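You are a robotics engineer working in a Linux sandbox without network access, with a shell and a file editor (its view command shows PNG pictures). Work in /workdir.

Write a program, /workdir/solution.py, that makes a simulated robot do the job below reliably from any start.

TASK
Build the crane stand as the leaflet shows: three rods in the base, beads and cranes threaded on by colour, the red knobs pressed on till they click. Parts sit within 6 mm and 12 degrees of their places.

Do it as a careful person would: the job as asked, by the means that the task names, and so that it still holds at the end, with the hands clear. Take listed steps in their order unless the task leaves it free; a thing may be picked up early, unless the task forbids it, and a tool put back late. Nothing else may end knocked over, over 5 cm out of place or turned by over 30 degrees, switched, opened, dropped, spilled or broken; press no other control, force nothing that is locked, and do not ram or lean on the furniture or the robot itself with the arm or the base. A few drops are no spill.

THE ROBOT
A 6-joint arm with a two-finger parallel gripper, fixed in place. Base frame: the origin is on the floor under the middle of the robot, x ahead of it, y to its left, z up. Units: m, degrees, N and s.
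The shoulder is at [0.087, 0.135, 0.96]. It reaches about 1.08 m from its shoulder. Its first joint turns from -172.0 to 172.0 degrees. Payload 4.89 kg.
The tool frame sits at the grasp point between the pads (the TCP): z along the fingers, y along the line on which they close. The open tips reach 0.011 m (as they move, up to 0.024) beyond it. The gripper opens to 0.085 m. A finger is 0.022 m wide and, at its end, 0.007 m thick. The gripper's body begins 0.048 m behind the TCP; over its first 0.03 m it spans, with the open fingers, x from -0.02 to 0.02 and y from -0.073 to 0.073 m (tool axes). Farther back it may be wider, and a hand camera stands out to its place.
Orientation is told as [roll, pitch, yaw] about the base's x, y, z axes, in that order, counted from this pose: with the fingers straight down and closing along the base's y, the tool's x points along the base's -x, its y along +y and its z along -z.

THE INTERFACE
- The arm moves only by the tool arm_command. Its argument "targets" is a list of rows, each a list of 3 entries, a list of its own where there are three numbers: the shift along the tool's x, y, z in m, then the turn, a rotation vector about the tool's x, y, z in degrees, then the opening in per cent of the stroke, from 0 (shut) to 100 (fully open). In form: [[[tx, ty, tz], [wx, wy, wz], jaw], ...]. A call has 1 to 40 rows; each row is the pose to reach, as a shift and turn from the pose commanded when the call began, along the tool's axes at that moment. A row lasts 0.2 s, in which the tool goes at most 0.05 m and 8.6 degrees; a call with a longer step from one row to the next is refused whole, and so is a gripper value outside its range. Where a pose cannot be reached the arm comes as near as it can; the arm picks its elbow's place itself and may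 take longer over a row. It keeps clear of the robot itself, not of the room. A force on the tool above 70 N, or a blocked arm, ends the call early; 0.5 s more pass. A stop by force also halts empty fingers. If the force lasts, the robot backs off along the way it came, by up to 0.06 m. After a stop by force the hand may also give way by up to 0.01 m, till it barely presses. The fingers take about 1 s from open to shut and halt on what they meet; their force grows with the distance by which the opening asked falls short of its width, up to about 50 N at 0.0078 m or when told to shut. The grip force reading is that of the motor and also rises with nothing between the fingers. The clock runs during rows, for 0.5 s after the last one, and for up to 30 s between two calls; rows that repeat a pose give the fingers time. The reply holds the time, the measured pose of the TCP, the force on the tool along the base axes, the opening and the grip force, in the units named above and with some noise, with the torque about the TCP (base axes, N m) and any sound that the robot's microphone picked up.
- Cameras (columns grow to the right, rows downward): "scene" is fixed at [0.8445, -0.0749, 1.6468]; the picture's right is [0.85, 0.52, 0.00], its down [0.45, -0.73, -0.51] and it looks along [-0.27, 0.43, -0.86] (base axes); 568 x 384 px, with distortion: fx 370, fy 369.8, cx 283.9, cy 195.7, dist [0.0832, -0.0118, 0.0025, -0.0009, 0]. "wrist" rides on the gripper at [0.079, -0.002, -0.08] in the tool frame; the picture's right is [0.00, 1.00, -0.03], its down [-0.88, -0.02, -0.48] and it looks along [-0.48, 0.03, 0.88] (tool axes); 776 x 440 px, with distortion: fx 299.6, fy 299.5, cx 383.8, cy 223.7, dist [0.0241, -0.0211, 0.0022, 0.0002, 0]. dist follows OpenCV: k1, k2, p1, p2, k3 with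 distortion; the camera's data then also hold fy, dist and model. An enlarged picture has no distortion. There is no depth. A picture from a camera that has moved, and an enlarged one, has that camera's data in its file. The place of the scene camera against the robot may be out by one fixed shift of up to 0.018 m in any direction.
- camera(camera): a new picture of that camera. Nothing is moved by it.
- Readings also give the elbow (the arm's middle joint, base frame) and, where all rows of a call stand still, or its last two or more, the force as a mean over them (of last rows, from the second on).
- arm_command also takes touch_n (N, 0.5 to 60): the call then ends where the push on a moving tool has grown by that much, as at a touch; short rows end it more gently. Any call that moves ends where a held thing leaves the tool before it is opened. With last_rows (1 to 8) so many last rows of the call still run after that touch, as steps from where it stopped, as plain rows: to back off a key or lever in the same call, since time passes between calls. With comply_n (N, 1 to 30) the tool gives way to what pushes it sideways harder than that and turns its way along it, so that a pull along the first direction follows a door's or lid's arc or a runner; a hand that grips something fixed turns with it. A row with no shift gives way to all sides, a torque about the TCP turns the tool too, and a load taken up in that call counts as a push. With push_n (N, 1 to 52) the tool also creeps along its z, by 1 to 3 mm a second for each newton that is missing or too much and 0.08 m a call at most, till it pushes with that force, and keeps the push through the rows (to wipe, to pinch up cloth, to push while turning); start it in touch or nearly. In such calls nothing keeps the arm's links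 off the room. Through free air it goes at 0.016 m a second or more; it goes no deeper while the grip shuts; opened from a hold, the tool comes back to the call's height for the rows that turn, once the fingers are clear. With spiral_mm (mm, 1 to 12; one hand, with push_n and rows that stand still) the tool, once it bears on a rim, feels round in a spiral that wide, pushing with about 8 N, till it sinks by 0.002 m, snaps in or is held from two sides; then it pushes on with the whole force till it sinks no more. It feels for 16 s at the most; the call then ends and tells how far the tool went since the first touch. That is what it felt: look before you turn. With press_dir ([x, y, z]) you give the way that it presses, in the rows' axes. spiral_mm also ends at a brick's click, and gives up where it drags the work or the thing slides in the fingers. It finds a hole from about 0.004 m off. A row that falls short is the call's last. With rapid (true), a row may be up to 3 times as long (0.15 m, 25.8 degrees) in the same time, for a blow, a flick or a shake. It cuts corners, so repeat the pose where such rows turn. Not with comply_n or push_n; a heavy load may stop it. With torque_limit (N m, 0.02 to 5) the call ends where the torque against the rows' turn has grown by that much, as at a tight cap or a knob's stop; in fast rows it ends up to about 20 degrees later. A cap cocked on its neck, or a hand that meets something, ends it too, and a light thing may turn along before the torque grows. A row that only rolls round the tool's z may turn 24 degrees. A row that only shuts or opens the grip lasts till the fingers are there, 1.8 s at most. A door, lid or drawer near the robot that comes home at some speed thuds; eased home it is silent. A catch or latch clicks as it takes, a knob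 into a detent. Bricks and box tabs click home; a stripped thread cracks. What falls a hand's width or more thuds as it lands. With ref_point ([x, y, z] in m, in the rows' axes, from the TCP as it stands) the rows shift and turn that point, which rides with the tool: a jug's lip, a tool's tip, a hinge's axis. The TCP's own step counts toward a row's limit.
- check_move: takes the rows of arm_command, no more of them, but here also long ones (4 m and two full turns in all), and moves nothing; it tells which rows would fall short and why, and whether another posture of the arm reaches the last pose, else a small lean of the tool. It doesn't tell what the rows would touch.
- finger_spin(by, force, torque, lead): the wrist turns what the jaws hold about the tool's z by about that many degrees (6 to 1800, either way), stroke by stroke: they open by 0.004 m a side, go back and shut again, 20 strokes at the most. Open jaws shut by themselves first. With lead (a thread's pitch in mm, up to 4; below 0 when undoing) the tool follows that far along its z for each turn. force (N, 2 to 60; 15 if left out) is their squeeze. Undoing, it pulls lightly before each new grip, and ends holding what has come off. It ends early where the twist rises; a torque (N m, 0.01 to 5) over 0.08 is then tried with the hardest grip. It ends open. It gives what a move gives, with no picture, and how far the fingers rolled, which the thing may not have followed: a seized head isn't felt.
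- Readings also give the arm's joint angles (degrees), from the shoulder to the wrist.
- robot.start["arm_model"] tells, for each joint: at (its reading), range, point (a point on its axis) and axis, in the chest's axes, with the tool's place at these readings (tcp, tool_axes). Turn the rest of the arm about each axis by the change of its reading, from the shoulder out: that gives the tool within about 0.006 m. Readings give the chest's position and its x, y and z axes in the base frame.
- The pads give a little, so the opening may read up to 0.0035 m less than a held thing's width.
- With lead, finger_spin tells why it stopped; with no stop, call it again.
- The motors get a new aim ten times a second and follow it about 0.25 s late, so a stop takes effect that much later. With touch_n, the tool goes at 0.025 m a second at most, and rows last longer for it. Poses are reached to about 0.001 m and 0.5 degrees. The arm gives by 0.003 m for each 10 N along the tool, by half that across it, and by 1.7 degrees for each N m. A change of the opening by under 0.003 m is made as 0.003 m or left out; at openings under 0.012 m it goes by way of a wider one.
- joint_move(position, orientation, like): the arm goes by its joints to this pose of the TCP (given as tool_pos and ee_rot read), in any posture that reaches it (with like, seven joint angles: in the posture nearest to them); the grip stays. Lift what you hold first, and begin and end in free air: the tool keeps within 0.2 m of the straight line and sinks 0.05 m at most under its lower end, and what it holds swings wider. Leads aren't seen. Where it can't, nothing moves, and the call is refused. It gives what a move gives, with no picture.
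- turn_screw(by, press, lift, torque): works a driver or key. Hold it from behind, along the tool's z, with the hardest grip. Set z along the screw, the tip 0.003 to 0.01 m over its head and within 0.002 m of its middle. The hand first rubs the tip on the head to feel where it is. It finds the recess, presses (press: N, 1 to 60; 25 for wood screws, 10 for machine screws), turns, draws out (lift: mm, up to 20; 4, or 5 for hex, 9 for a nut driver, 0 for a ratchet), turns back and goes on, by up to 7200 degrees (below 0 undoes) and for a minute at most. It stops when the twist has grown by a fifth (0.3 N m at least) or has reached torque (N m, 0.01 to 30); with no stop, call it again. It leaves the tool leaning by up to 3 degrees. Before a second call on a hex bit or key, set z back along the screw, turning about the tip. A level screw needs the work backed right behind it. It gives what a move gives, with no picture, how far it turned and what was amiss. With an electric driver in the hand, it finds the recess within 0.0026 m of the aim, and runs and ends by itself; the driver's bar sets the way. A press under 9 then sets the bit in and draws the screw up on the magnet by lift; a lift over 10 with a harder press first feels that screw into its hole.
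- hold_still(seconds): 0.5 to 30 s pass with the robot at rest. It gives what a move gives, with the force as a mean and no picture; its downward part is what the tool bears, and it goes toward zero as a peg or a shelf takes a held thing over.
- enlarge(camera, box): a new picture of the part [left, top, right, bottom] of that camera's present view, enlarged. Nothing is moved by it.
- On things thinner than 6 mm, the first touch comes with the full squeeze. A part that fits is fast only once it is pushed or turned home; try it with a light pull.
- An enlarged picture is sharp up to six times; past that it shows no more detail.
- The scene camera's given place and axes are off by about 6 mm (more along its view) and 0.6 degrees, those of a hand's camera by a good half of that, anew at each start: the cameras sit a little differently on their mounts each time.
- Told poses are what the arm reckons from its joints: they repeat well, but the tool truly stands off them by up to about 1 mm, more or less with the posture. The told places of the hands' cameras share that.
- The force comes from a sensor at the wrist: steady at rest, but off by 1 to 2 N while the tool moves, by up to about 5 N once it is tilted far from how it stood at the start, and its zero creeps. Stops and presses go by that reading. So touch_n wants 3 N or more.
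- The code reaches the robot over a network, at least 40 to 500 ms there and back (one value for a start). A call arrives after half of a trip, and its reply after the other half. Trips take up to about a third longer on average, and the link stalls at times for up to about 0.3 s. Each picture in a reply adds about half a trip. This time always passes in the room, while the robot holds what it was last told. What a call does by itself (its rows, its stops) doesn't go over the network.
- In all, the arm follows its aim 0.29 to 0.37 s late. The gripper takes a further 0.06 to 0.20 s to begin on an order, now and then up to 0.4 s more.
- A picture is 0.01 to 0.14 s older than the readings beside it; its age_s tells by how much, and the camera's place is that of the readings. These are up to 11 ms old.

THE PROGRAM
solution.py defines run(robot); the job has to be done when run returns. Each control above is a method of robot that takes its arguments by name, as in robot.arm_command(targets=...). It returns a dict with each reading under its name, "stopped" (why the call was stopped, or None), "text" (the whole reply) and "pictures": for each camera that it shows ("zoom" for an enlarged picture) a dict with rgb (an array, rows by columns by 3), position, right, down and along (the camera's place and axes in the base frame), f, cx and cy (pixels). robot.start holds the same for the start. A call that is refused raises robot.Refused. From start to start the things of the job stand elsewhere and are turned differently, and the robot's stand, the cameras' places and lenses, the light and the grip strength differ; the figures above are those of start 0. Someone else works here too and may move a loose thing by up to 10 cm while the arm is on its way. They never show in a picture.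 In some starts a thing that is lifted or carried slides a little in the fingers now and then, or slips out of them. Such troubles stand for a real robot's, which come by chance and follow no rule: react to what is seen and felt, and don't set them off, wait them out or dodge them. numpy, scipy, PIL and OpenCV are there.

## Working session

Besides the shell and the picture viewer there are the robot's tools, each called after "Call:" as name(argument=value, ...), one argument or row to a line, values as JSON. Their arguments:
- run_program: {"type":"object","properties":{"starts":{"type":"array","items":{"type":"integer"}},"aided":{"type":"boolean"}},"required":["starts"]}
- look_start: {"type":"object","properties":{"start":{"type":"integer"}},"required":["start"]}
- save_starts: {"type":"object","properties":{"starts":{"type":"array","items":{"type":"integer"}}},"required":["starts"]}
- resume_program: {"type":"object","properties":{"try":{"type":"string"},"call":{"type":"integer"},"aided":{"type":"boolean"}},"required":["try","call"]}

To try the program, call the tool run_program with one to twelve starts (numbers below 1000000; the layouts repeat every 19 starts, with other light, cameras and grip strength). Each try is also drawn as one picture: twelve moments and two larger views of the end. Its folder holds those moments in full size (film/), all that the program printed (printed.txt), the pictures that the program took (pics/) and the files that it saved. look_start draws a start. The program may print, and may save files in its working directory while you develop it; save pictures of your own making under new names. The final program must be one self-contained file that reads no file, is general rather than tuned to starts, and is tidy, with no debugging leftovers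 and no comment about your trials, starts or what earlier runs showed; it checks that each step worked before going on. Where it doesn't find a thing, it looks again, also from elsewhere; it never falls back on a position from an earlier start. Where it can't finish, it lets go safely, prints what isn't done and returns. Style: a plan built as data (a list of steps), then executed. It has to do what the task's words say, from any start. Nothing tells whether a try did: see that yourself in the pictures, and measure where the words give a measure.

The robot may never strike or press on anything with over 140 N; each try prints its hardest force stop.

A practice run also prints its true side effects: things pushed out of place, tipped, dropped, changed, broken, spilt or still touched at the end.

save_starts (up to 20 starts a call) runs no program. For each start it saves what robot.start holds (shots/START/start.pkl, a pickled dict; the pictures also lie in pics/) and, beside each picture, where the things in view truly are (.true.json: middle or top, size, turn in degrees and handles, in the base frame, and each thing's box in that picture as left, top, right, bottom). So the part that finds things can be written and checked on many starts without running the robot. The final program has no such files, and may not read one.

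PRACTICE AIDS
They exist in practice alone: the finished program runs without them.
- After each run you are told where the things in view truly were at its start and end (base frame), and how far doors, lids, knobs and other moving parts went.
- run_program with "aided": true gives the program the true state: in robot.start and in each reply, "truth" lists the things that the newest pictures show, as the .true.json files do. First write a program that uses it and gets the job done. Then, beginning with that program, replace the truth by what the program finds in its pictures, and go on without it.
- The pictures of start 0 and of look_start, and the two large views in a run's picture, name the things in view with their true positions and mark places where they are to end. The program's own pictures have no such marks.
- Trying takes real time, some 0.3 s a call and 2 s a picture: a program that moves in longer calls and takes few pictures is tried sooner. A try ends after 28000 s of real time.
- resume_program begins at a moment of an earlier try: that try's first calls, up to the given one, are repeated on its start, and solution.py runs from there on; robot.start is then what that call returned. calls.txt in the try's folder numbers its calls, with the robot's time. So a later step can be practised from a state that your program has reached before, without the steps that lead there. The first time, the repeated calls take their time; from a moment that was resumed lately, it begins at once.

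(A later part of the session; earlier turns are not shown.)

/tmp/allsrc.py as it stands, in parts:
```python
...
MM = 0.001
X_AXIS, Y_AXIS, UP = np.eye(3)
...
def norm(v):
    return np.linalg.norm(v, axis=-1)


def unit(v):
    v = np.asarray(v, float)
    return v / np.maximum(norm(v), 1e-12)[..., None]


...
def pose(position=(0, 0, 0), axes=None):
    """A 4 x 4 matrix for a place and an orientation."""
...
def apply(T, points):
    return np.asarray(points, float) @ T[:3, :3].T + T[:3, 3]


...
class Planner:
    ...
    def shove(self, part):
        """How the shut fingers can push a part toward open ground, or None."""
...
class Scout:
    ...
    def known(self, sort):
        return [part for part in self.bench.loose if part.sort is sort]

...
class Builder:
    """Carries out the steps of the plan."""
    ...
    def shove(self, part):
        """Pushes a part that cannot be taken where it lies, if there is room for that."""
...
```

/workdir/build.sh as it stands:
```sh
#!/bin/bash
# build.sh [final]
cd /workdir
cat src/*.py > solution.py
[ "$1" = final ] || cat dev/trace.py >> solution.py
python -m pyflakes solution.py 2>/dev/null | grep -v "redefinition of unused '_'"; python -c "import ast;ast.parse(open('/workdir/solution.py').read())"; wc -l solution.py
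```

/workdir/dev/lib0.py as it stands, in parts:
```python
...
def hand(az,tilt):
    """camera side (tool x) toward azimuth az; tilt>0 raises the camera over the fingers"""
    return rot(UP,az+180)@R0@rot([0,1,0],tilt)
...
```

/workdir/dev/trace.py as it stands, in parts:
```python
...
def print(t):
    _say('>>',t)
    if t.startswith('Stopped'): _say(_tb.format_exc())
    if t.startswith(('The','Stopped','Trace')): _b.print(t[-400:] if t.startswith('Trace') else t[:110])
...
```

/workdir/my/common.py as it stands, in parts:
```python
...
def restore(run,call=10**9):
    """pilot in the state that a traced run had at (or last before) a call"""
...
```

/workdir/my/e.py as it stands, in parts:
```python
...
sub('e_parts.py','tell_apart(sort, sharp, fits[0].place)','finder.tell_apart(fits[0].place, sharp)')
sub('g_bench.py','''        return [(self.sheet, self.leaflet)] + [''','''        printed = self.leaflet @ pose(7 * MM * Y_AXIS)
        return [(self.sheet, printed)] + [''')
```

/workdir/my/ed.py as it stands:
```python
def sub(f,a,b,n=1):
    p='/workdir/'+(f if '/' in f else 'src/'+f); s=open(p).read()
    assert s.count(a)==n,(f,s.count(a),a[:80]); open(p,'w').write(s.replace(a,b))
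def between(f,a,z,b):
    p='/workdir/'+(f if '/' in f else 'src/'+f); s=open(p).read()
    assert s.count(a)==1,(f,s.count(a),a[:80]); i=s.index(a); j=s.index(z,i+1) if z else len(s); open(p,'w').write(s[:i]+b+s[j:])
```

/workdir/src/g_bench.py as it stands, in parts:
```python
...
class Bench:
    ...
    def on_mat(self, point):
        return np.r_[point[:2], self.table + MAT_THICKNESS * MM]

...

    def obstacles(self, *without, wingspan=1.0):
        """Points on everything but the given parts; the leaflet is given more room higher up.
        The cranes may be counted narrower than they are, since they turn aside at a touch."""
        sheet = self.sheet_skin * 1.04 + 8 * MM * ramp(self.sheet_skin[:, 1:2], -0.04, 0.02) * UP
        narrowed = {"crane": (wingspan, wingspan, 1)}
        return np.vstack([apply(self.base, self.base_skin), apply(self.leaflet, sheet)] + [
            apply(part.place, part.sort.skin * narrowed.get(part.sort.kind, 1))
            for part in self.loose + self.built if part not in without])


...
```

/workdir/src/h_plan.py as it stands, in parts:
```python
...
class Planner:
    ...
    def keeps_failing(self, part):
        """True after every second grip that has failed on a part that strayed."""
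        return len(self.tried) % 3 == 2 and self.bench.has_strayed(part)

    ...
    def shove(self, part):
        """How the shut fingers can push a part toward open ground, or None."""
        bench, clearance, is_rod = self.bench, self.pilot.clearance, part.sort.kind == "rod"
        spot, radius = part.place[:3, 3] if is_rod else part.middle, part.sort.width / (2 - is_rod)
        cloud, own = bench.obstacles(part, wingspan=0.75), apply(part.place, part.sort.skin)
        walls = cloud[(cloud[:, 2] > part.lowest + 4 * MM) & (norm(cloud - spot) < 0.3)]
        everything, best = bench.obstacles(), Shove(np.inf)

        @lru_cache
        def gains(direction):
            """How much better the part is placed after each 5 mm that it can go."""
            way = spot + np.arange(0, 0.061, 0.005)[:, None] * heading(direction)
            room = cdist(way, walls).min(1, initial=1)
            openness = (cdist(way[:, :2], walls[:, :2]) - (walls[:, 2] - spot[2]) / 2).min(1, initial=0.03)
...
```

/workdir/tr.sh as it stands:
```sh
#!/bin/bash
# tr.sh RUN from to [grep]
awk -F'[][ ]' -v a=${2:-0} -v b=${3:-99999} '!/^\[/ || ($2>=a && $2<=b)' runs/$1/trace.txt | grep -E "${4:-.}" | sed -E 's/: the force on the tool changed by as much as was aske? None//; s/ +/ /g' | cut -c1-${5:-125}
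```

```bash
cd /workdir && cp -r src /tmp/src_v9 && cd my && export OMP_NUM_THREADS=1 && python - <<'E'
from ed import *
sub('g_bench.py','''    def obstacles(self, *without, wingspan=1.0):''','''    def ledge(self, rod):
        """Points on the mat that a rod on the bare table may have rolled against: it lies
        on the side of the nearest part that stands higher."""
        offsets = [part.middle - rod.middle for part in self.loose if part.lowest > rod.lowest + 4 * MM]
        nearest, across = min(offsets, key=norm, default=UP), unit(np.cross(rod.place[:3, 2], UP))
        line = apply(rod.place, np.arange(-0.04, rod.sort.length + 0.04, 3 * MM)[:, None] * UP)
        return np.reshape([self.on_mat(point) + np.sign(across @ nearest) * inward * MM * across
                           for point in line for inward in (4, 10, 20) if norm(nearest) < 0.13], (-1, 3))

    def obstacles(self, *without, wingspan=1.0):''')
sub('h_plan.py','''        walls = cloud[''','''        if is_rod and self.keeps_failing(part):
            cloud = np.vstack([cloud, bench.ledge(part)])
        walls = cloud[''')
E
python mkresume.py 035_start2032 133 1 "globals().update(ATTEMPTS=8)"
```

```text
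2594 solution.py
state of 133
```

Call:
resume_program(
  try="035_start2032",
  call=133,
)

```text
start 2032: the program ran to its end; ended at 671 s after 126 calls; force stops 0; side effects: none; picture: runs/038_start2032/film.png
truly, at the start (base frame, m): slate crane base middle [0.691, 0.451, 0.754], turned -88.0 degrees; brass rod middle [0.921, 0.334, 0.818], turned -56.0 degrees; white paper bead middle [0.752, 0.241, 0.753], turned 99.0 degrees; small red crane middle [0.513, 0.79, 0.772], turned 49.0 degrees; white paper bead middle [0.839, 0.321, 0.753], turned 157.0 degrees; small blue crane middle [0.449, 0.718, 0.772], turned 49.0 degrees; brass rod middle [0.955, 0.307, 0.818], turned 47.0 degrees; white paper bead middle [0.856, 0.194, 0.761], turned 94.0 degrees; small yellow crane middle [0.535, 0.644, 0.772], turned 49.0 degrees; white paper bead middle [0.844, 0.226, 0.761], turned 46.0 degrees; small orange crane middle [0.471, 0.571, 0.772], turned 49.0 degrees; brass rod middle [1.006, 0.219, 0.818], turned 173.0 degrees; white paper bead middle [0.75, 0.164, 0.761], turned -38.0 degrees; small green crane middle [0.318, 0.693, 0.766], turned 165.0 degrees; white paper bead middle [0.807, 0.136, 0.761], turned 87.0 degrees; small purple crane middle [0.598, 0.716, 0.772], turned 49.0 degrees
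truly, at the end (base frame, m): slate crane base middle [0.691, 0.451, 0.754], turned -88.0 degrees; brass rod middle [0.687, 0.562, 0.818], turned -41.0 degrees; small red crane middle [0.513, 0.79, 0.772], turned 49.0 degrees; small blue crane middle [0.449, 0.718, 0.772], turned 49.0 degrees; brass rod middle [0.691, 0.451, 0.818], turned 62.0 degrees; small yellow crane middle [0.535, 0.644, 0.772], turned 49.0 degrees; small orange crane middle [0.471, 0.571, 0.772], turned 49.0 degrees; brass rod middle [1.055, 0.235, 0.744], turned 46.0 degrees; white paper bead middle [0.745, 0.161, 0.761], turned -38.0 degrees; small green crane middle [0.318, 0.693, 0.766], turned 165.0 degrees; white paper bead middle [0.803, 0.133, 0.761], turned 87.0 degrees; small purple crane middle [0.598, 0.716, 0.772], turned 49.0 degrees; red end knob middle [0.93, 0.09, 0.758], turned 139.0 degrees; red end knob middle [0.973, 0.218, 0.758], turned 70.0 degrees; red end knob middle [0.79, 0.098, 0.758], turned -33.0 degrees; bead board middle [0.891, 0.185, 0.752], turned -46.0 degrees
R)
         ~~~~^^^^
  File "solution.py", line 2605, in _run
    for s in plan[i:i+1]: b.do(s)
                          ~~~~^^^
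  File "solution.py", line 2494, in new
    g=after(*a,**k); next(g); r=old(*a,**k)
                                ~~~^^^^^^^^
  File "solution.py", line 2174, in do
    raise CannotFinish(f"gave up on: {step}")
<run_path>.CannotFinish: gave up on: put the rod (right)
```

```bash
cd /workdir; for d in $(ls runs | tail -1); do echo == $d; ./tr.sh $d | grep -v register | sed -n 12,50p; done
```

```text
== 038_start2032
[28 12s] measure rod score 0.72/0.62 at [1015.31 280.02 744.04] lean 90.8 yaw 93.0 moved [ 0.54 0.32 -0.85]
[28 14s] >> shove rod [233.44 365.28 -23.47] lean 42 by [-47.73 -44.12 0. ]
[33 14s] ! stopped in row 9 [ 0. -0.5 0. ] [1028.2 282.5 765.6]
[47 26s] >> put the rod (right): it had to be pushed into the open
[55 31s] measure rod score 0.72/0.53 at [1009.54 280.6 744.41] lean 90.8 yaw -155.5 moved [ 0.85 0.01 -0.52]
[55 32s] take cost 835 tilt -32 skew 0 open 19.1 aside in [ 0. 0. 24.] q [ 10. 79. 29. 138. 101. 18.]
[58 32s] ! stopped in row 7 [ 0.2 -1.6 -0.1] [1028.1 257.6 774.3]
[59 32s] >> put the rod (right): the fingers met something
[68 37s] measure rod score 0.68/0.49 at [1010.32 277.93 747.06] lean 92.6 yaw 135.6 moved [ 1.53 -1.85 0.58]
[68 37s] take cost 1042 tilt -32 skew 0 open 19.1 aside in [ 0. 0. 28.] q [ 10. 79. 29. 139. 100. 17.]
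[71 37s] ! stopped in row 7 [-0.1 -1.1 -0.2] [1027. 255. 774.3]
[72 37s] >> put the rod (right): the fingers met something
[81 42s] measure rod score 0.72/0.55 at [1010.31 280.94 743.7 ] lean 90.5 yaw -168.3 moved [-1.1 1.86 -0.9 ]
[81 46s] >> shove rod [233.59 358.93 -23.51] lean 42 by [-48.49 -43.28 0. ]
[86 46s] ! stopped in row 8 [-0.3 -0.9 -0.4] [1023.4 283.8 765.5]
[98 54s] >> put the rod (right): it had to be pushed into the open
[106 59s] measure rod score 0.79/0.63 at [1003.72 282.72 744.19] lean 91.0 yaw -154.5 moved [ 0.86 0.78 -1.32]
[106 60s] take cost 322 tilt 45 skew 0 open 18.8 aside in [ 0. 0. 24.] q [ 11. 87. 21. 147. 114. -154.]
[110 60s] ! stopped in row 7 [-0.5 -1.9 -0.5] [1050.2 234.6 772.6]
[111 60s] >> put the rod (right): the fingers met something
[121 65s] measure rod score 0.75/0.58 at [1003.78 282.71 744.11] lean 90.7 yaw -137.1 moved [-0.01 -0.1 0.22]
[121 66s] take cost 521 tilt 45 skew 0 open 18.8 aside in [ 0. 0. 24.] q [ 11. 87. 21. 147. 114. -154.]
[125 66s] ! stopped in row 7 [-0.2 -1.4 -0.2] [1050.3 235.4 772.8]
[126 66s] >> put the rod (right): the fingers met something
[126 66s] >> Traceback (most recent call last):
 File "solution.py", line 2591, in run
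 try: _run(_R)
 ~~~~^^^^
 File "solution.py", line 2605, in _run
 for s in plan[i:i+1]: b.do(s)
 ~~~~^^^
 File "solution.py", line 2494, in new
 g=after(*a,**k); next(g); r=old(*a,**k)
 ~~~^^^^^^^^
 File "solution.py", line 2174, in do
 raise CannotFinish(f"gave up on: {step}")
<run_path>.CannotFinish: gave up on: put the rod (right)
[126 66s] END real 314 s 670.8
```

```bash
cd /workdir/my && export OMP_NUM_THREADS=1 && python - <<'E'
from ed import *
between('g_bench.py','        return np.reshape([self.on_mat(point) + np.sign','    def obstacles(self','''        rows = [line + (np.sign(across @ nearest) * inward * across + 3 * UP) * MM for inward in (5, 8, 11)]
        return np.reshape(rows if norm(nearest) < 0.13 else [], (-1, 3))

''')
E
python - <<'E'
from common import *
P=restore('038_start2032',21); B=Builder(P); pl=B.planner; part=B.scout.known(P.bench.sorts['rod'])[0]; pl.tried=[pose()]*2
print(part.place[:3,3],part.place[:3,2],part.lowest,P.bench.ledge(part)[::30])
s=pl.shove(part); print(s and (s.cost,(s.end-s.start)[:3,3],s.hand[:3,2]))
E
```

```text
[1.01 0.28 0.74] [ 0.71 -0.7  -0.01] 0.7407735297195941 [[0.98 0.3  0.75]
 [1.05 0.24 0.75]
 [1.11 0.18 0.75]
 [1.02 0.27 0.75]
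 [1.08 0.2  0.75]
 [0.99 0.29 0.75]
 [1.05 0.23 0.75]
 [1.12 0.16 0.75]]
(np.float64(-21.112589632574792), array([-0.02,  0.06,  0.  ]), array([ 0.3 ,  0.3 , -0.91]))
```

```bash
cd /workdir/my && export OMP_NUM_THREADS=1 && python mkresume.py 035_start2032 133 1 "globals().update(ATTEMPTS=9)"
```

```text
2594 solution.py
state of 133
```

Call:
resume_program(
  try="035_start2032",
  call=133,
)

```text
start 2032: the program ran to its end; ended at 623 s after 127 calls; force stops 0; side effects: none; picture: runs/039_start2032/film.png
truly, at the start (base frame, m): slate crane base middle [0.691, 0.451, 0.754], turned -88.0 degrees; brass rod middle [0.921, 0.334, 0.818], turned -56.0 degrees; white paper bead middle [0.752, 0.241, 0.753], turned 99.0 degrees; small red crane middle [0.513, 0.79, 0.772], turned 49.0 degrees; white paper bead middle [0.839, 0.321, 0.753], turned 157.0 degrees; small blue crane middle [0.449, 0.718, 0.772], turned 49.0 degrees; brass rod middle [0.955, 0.307, 0.818], turned 47.0 degrees; white paper bead middle [0.856, 0.194, 0.761], turned 94.0 degrees; small yellow crane middle [0.535, 0.644, 0.772], turned 49.0 degrees; white paper bead middle [0.844, 0.226, 0.761], turned 46.0 degrees; small orange crane middle [0.471, 0.571, 0.772], turned 49.0 degrees; brass rod middle [1.006, 0.219, 0.818], turned 173.0 degrees; white paper bead middle [0.75, 0.164, 0.761], turned -38.0 degrees; small green crane middle [0.318, 0.693, 0.766], turned 165.0 degrees; white paper bead middle [0.807, 0.136, 0.761], turned 87.0 degrees; small purple crane middle [0.598, 0.716, 0.772], turned 49.0 degrees
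truly, at the end (base frame, m): slate crane base middle [0.691, 0.451, 0.754], turned -88.0 degrees; brass rod middle [0.687, 0.562, 0.818], turned -41.0 degrees; small red crane middle [0.513, 0.79, 0.772], turned 49.0 degrees; white paper bead middle [0.839, 0.321, 0.753], turned 157.0 degrees; small blue crane middle [0.449, 0.718, 0.772], turned 49.0 degrees; brass rod middle [0.691, 0.451, 0.818], turned 62.0 degrees; white paper bead middle [0.854, 0.193, 0.761], turned 94.0 degrees; small yellow crane middle [0.535, 0.644, 0.772], turned 49.0 degrees; white paper bead middle [0.842, 0.225, 0.761], turned 46.0 degrees; small orange crane middle [0.471, 0.571, 0.772], turned 49.0 degrees; brass rod middle [1.06, 0.231, 0.744], turned 43.0 degrees; small green crane middle [0.318, 0.693, 0.766], turned 165.0 degrees; small purple crane middle [0.598, 0.716, 0.772], turned 49.0 degrees; red end knob middle [0.933, 0.092, 0.758], turned 139.0 degrees; red end knob middle [0.976, 0.22, 0.758], turned 70.0 degrees; bead board middle [0.893, 0.188, 0.752], turned -46.0 degrees
R)
         ~~~~^^^^
  File "solution.py", line 2605, in _run
    for s in plan[i:i+1]: b.do(s)
                          ~~~~^^^
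  File "solution.py", line 2494, in new
    g=after(*a,**k); next(g); r=old(*a,**k)
                                ~~~^^^^^^^^
  File "solution.py", line 2174, in do
    raise CannotFinish(f"gave up on: {step}")
<run_path>.CannotFinish: gave up on: put the rod (right)
```

```bash
cd /workdir; for d in $(ls runs | tail -1); do echo == $d; ./tr.sh $d | grep -v register | sed -n 12,42p | grep '^\['; done
```

```text
== 039_start2032
[28 12s] measure rod score 0.72/0.63 at [1015.19 280.24 743.74] lean 90.8 yaw 144.5 moved [ 0.41 0.26 -0.82]
[28 14s] >> shove rod [233.17 365.22 -23.83] lean 24 by [-63.4 -14.35 0. ]
[31 14s] ! stopped in row 17 [-0.2 -0.2 0.3] [1014.3 278.7 773.4]
[40 25s] >> put the rod (right): it had to be pushed into the open
[46 30s] measure rod score 0.72/0.47 at [1015.22 280.18 743.69] lean 90.9 yaw 149.8 moved [0.14 0.57 0.25]
[46 30s] take cost 841 tilt -32 skew 0 open 19.1 aside in [ 0. 0. 24.] q [ 10. 81. 26. 137. 100. 17.]
[49 30s] ! stopped in row 7 [-1. -0.6 -0.2] [1034. 257.3 774.1]
[50 30s] >> put the rod (right): the fingers met something
[55 33s] measure rod score 0.87/0.80 at [1015.09 279.95 744.13] lean 90.6 yaw 64.4 moved [-0.4 -0.51 0.84]
[55 33s] take cost 1038 tilt -32 skew 0 open 19.1 aside in [ 0. 0. 24.] q [ 10. 81. 26. 137. 100. 17.]
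[58 33s] ! stopped in row 7 [-0.7 -0.5 0.1] [1033.4 256.5 774. ]
[59 33s] >> put the rod (right): the fingers met something
[66 37s] measure rod score 0.74/0.58 at [1015.48 280.21 743.75] lean 90.8 yaw 74.5 moved [ 0.58 0.46 -0.73]
[66 39s] >> shove rod [233.47 365.22 -23.88] lean 42 by [-47.73 -44.12 0. ]
[71 39s] ! stopped in row 9 [-0.2 -1.4 -0.6] [1028.3 282.8 765.4]
[83 47s] >> put the rod (right): it had to be pushed into the open
[91 52s] measure rod score 0.75/0.52 at [1010.49 280.33 744.07] lean 90.8 yaw -170.4 moved [-1.54 0.05 2.61]
[91 53s] take cost 1231 tilt -32 skew 0 open 19.1 aside in [ 0. 0. 24.] q [ 10. 80. 28. 138. 101. 17.]
[94 53s] ! stopped in row 7 [ 0.6 -0.6 0.1] [1028.4 257. 774. ]
[95 53s] >> put the rod (right): the fingers met something
[102 57s] measure rod score 0.75/0.53 at [1010.29 280.34 744.55] lean 90.9 yaw 126.0 moved [-0.15 0.06 0.39]
[102 57s] take cost 1431 tilt -32 skew 0 open 19.1 aside in [ 0. 0. 24.] q [ 10. 79. 28. 138. 101. 17.]
[105 57s] ! stopped in row 7 [ 0.3 -1.6 0.1] [1028.4 257. 774.3]
[106 57s] >> put the rod (right): the fingers met something
[115 62s] measure rod score 0.74/0.54 at [1011.21 280.88 743.58] lean 90.2 yaw 49.9 moved [ 0.33 -0.04 -0.19]
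[115 65s] >> shove rod [233.74 359.77 -23.3 ] lean 24 by [-63.64 -13.24 0. ]
[118 65s] ! stopped in row 17 [-0.1 -0.6 1. ] [1010. 279.3 773.5]
[127 78s] >> put the rod (right): it had to be pushed into the open
[127 78s] >> Traceback (most recent call last):
```

```bash
cd /workdir && cp /tmp/src_v9/*.py src/ && ./build.sh && awk 'length>108' src/*.py | wc -l; grep -h "left the tool" runs/035_*/trace.txt | sed -E 's/: the held.*is / /' | cut -c1-90; ./tr.sh 035_start2033 100 128 | grep -v register | cut -c1-110;  ./tr.sh 035_start2033 470 495 | grep -v register | cut -c1-110
```

```text
2583 solution.py
0
[348 81s]     ! stopped in row 8  None [-0.5 -0.1 -0.1] [781.  465.2 847.9]
[260 74s]     ! stopped in row 16 None [ 0.6 -0.6  0.7] [694.1 460.6 790.9]
[258 72s]     ! stopped in row 15 None [ 0.9  0.2 -0.8] [679.  270.  789.8]
[216 60s]     ! stopped in row 17 None [ 0.5 -0.3  0.1] [705.4 416.6 791.4]
[37 37s]     ! stopped in row 6  None [-0.1  0.3  0.9] [701.2 366.7 939.7]
[362 107s]     ! stopped in row 10 None [-0.5 -0.1  0.4] [492.5 389.6 879.8]
[76 41s]     ! stopped in row 10 None [ 0.  -0.5 -0.9] [1001.7  219.   932.9]
[96 43s]     ! stopped in row 16 None [ 0.2 -0.1  0.1] [786.  341.7 796.3]
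[413 137s]     ! stopped in row 9  thud [-0.1 -0.4  0.7] [791.6 240.  944. ]
[177 61s]     ! stopped in row 27 None [-0.5 -0.2  0.1] [521.3 316.5 957.6]
[343 104s]     ! stopped in row 11 None [-0.5  0.4 -0.1] [497.4 615.9 964.5]
[103 56s] >> put the bead (left): it slipped out of the fingers
[109 58s] measure bead score 0.98/0.95 at [841.56 256.67 755.26] lean 88.7 yaw 4.1 moved [ 0.58 -0.55 -2.07]
[109 60s] take cost 32 tilt -32 skew 0 open 25.8 in [ 0. 0. 29.] q [ 0. 56. 67. 123. 58. -90.]
[122 74s] >> put the bead (left): the fingers missed it
[128 75s] measure bead score 0.92/0.87 at [860.55 209.19 755.42] lean 89.9 yaw -176.2 moved [ 0.22 -0.11 -1.15
[128 79s] take cost 48 tilt -32 skew 0 open 20.8 in [ 0. 0. 28.] q [ -5. 57. 64. 118. 58. -96.]
[471 169s] measure knob score 0.96/0.95 at [775.62 279.7 747.08] lean 0.0 yaw 0.0 moved [-0.36 0.06 -0.63]
[471 169s] take cost 1 tilt 0 skew 0 open 27.9 in [ 0. 0. 30.] q [ 11. 50. 73. 123. 90. -49.]
[474 169s] taken gap 17.60 width 17.86
[474 169s] low way 0 [] grip 16.7
[479 170s] inplace green crane True 0.78/0.78 [-0.28 0.8 0.11] [ 0.18 -0.17 -0.04]
[479 170s] shape score 0.68/0.61 at [681.04 305.89 894.44] lean 0.2 yaw 0.0 moved [ 0.2 -0.01 -0.23]
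[480 170s] load kept knob 0.86 [-0.05 0. -0.04] [-0. 0.01 -0. ]
[480 170s] bore True FLIP
[482 170s] ! stopped in row 19 [-0.3 0.1 1.1] [734.3 481.7 767.2]
[484 170s] set down knob [734.23 481.76 748.8 ] lean 180 height -0.1
[484 170s] >> put the knob (right): it cannot be brought there in this grip
[491 174s] measure knob score 0.76/0.73 at [734.42 481.53 759.66] lean 180.0 yaw -0.0 moved [ 0.19 -0.23 1.09]
[491 174s] bore True FLIP
[491 174s] take cost 3 tilt 0 skew 0 open 27.9 in [ 0. 0. 30.] q [ 26. 59. 57. 116. 90. -64.]
[495 174s] taken gap 17.60 width 17.86
[495 174s] low way 10 [ 50.37 -51.44 26.09] grip 20.7
```

```bash
cd /workdir && ls && wc -l src/*.py solution.py && diff -rq src /tmp/src_v9; cat build.sh; cat sum2.sh; cat tr.sh
```

```text
build.sh
dev
drop.sh
my
pics
runs
shots
solution.py
src
start0
sum.sh
sum2.sh
tr.sh
   121 src/a_geom.py
   166 src/b_shapes.py
   279 src/c_vision.py
   150 src/d_survey.py
   313 src/e_parts.py
   199 src/f_arm.py
   246 src/g_bench.py
   376 src/h_plan.py
   263 src/i_scout.py
   342 src/j_job.py
  2583 solution.py
  5038 total
#!/bin/bash
# build.sh [final]
cd /workdir
cat src/*.py > solution.py
[ "$1" = final ] || cat dev/trace.py >> solution.py
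python -m pyflakes solution.py 2>/dev/null | grep -v "redefinition of unused '_'"; python -c "import ast;ast.parse(open('/workdir/solution.py').read())"; wc -l solution.py
#!/bin/bash
for d in runs/$1_*; do echo "== $(basename $d) $(grep -o "colours.*" $d/trace.txt | tr -d "',[]" | cut -c9-) snaps $(grep -c snap $d/trace.txt) strokes $(grep -c 'stroke ' $d/trace.txt)"; grep -E '>>|DROP|set down|SLID|FLIP|Error' $d/trace.txt | grep -v 'on purpose\|is built\.' | sed -E 's/ +/ /g; s/\.[0-9]+//g' | cut -c1-110 | awk '{k=$0; sub(/^\[[0-9]+ [0-9]+s\]/,"",k); if(k==p){n++}else{if(n)print "   x"n+1; n=0; print}; p=k}'; done
#!/bin/bash
# tr.sh RUN from to [grep]
awk -F'[][ ]' -v a=${2:-0} -v b=${3:-99999} '!/^\[/ || ($2>=a && $2<=b)' runs/$1/trace.txt | grep -E "${4:-.}" | sed -E 's/: the force on the tool changed by as much as was aske? None//; s/ +/ /g' | cut -c1-${5:-125}
```

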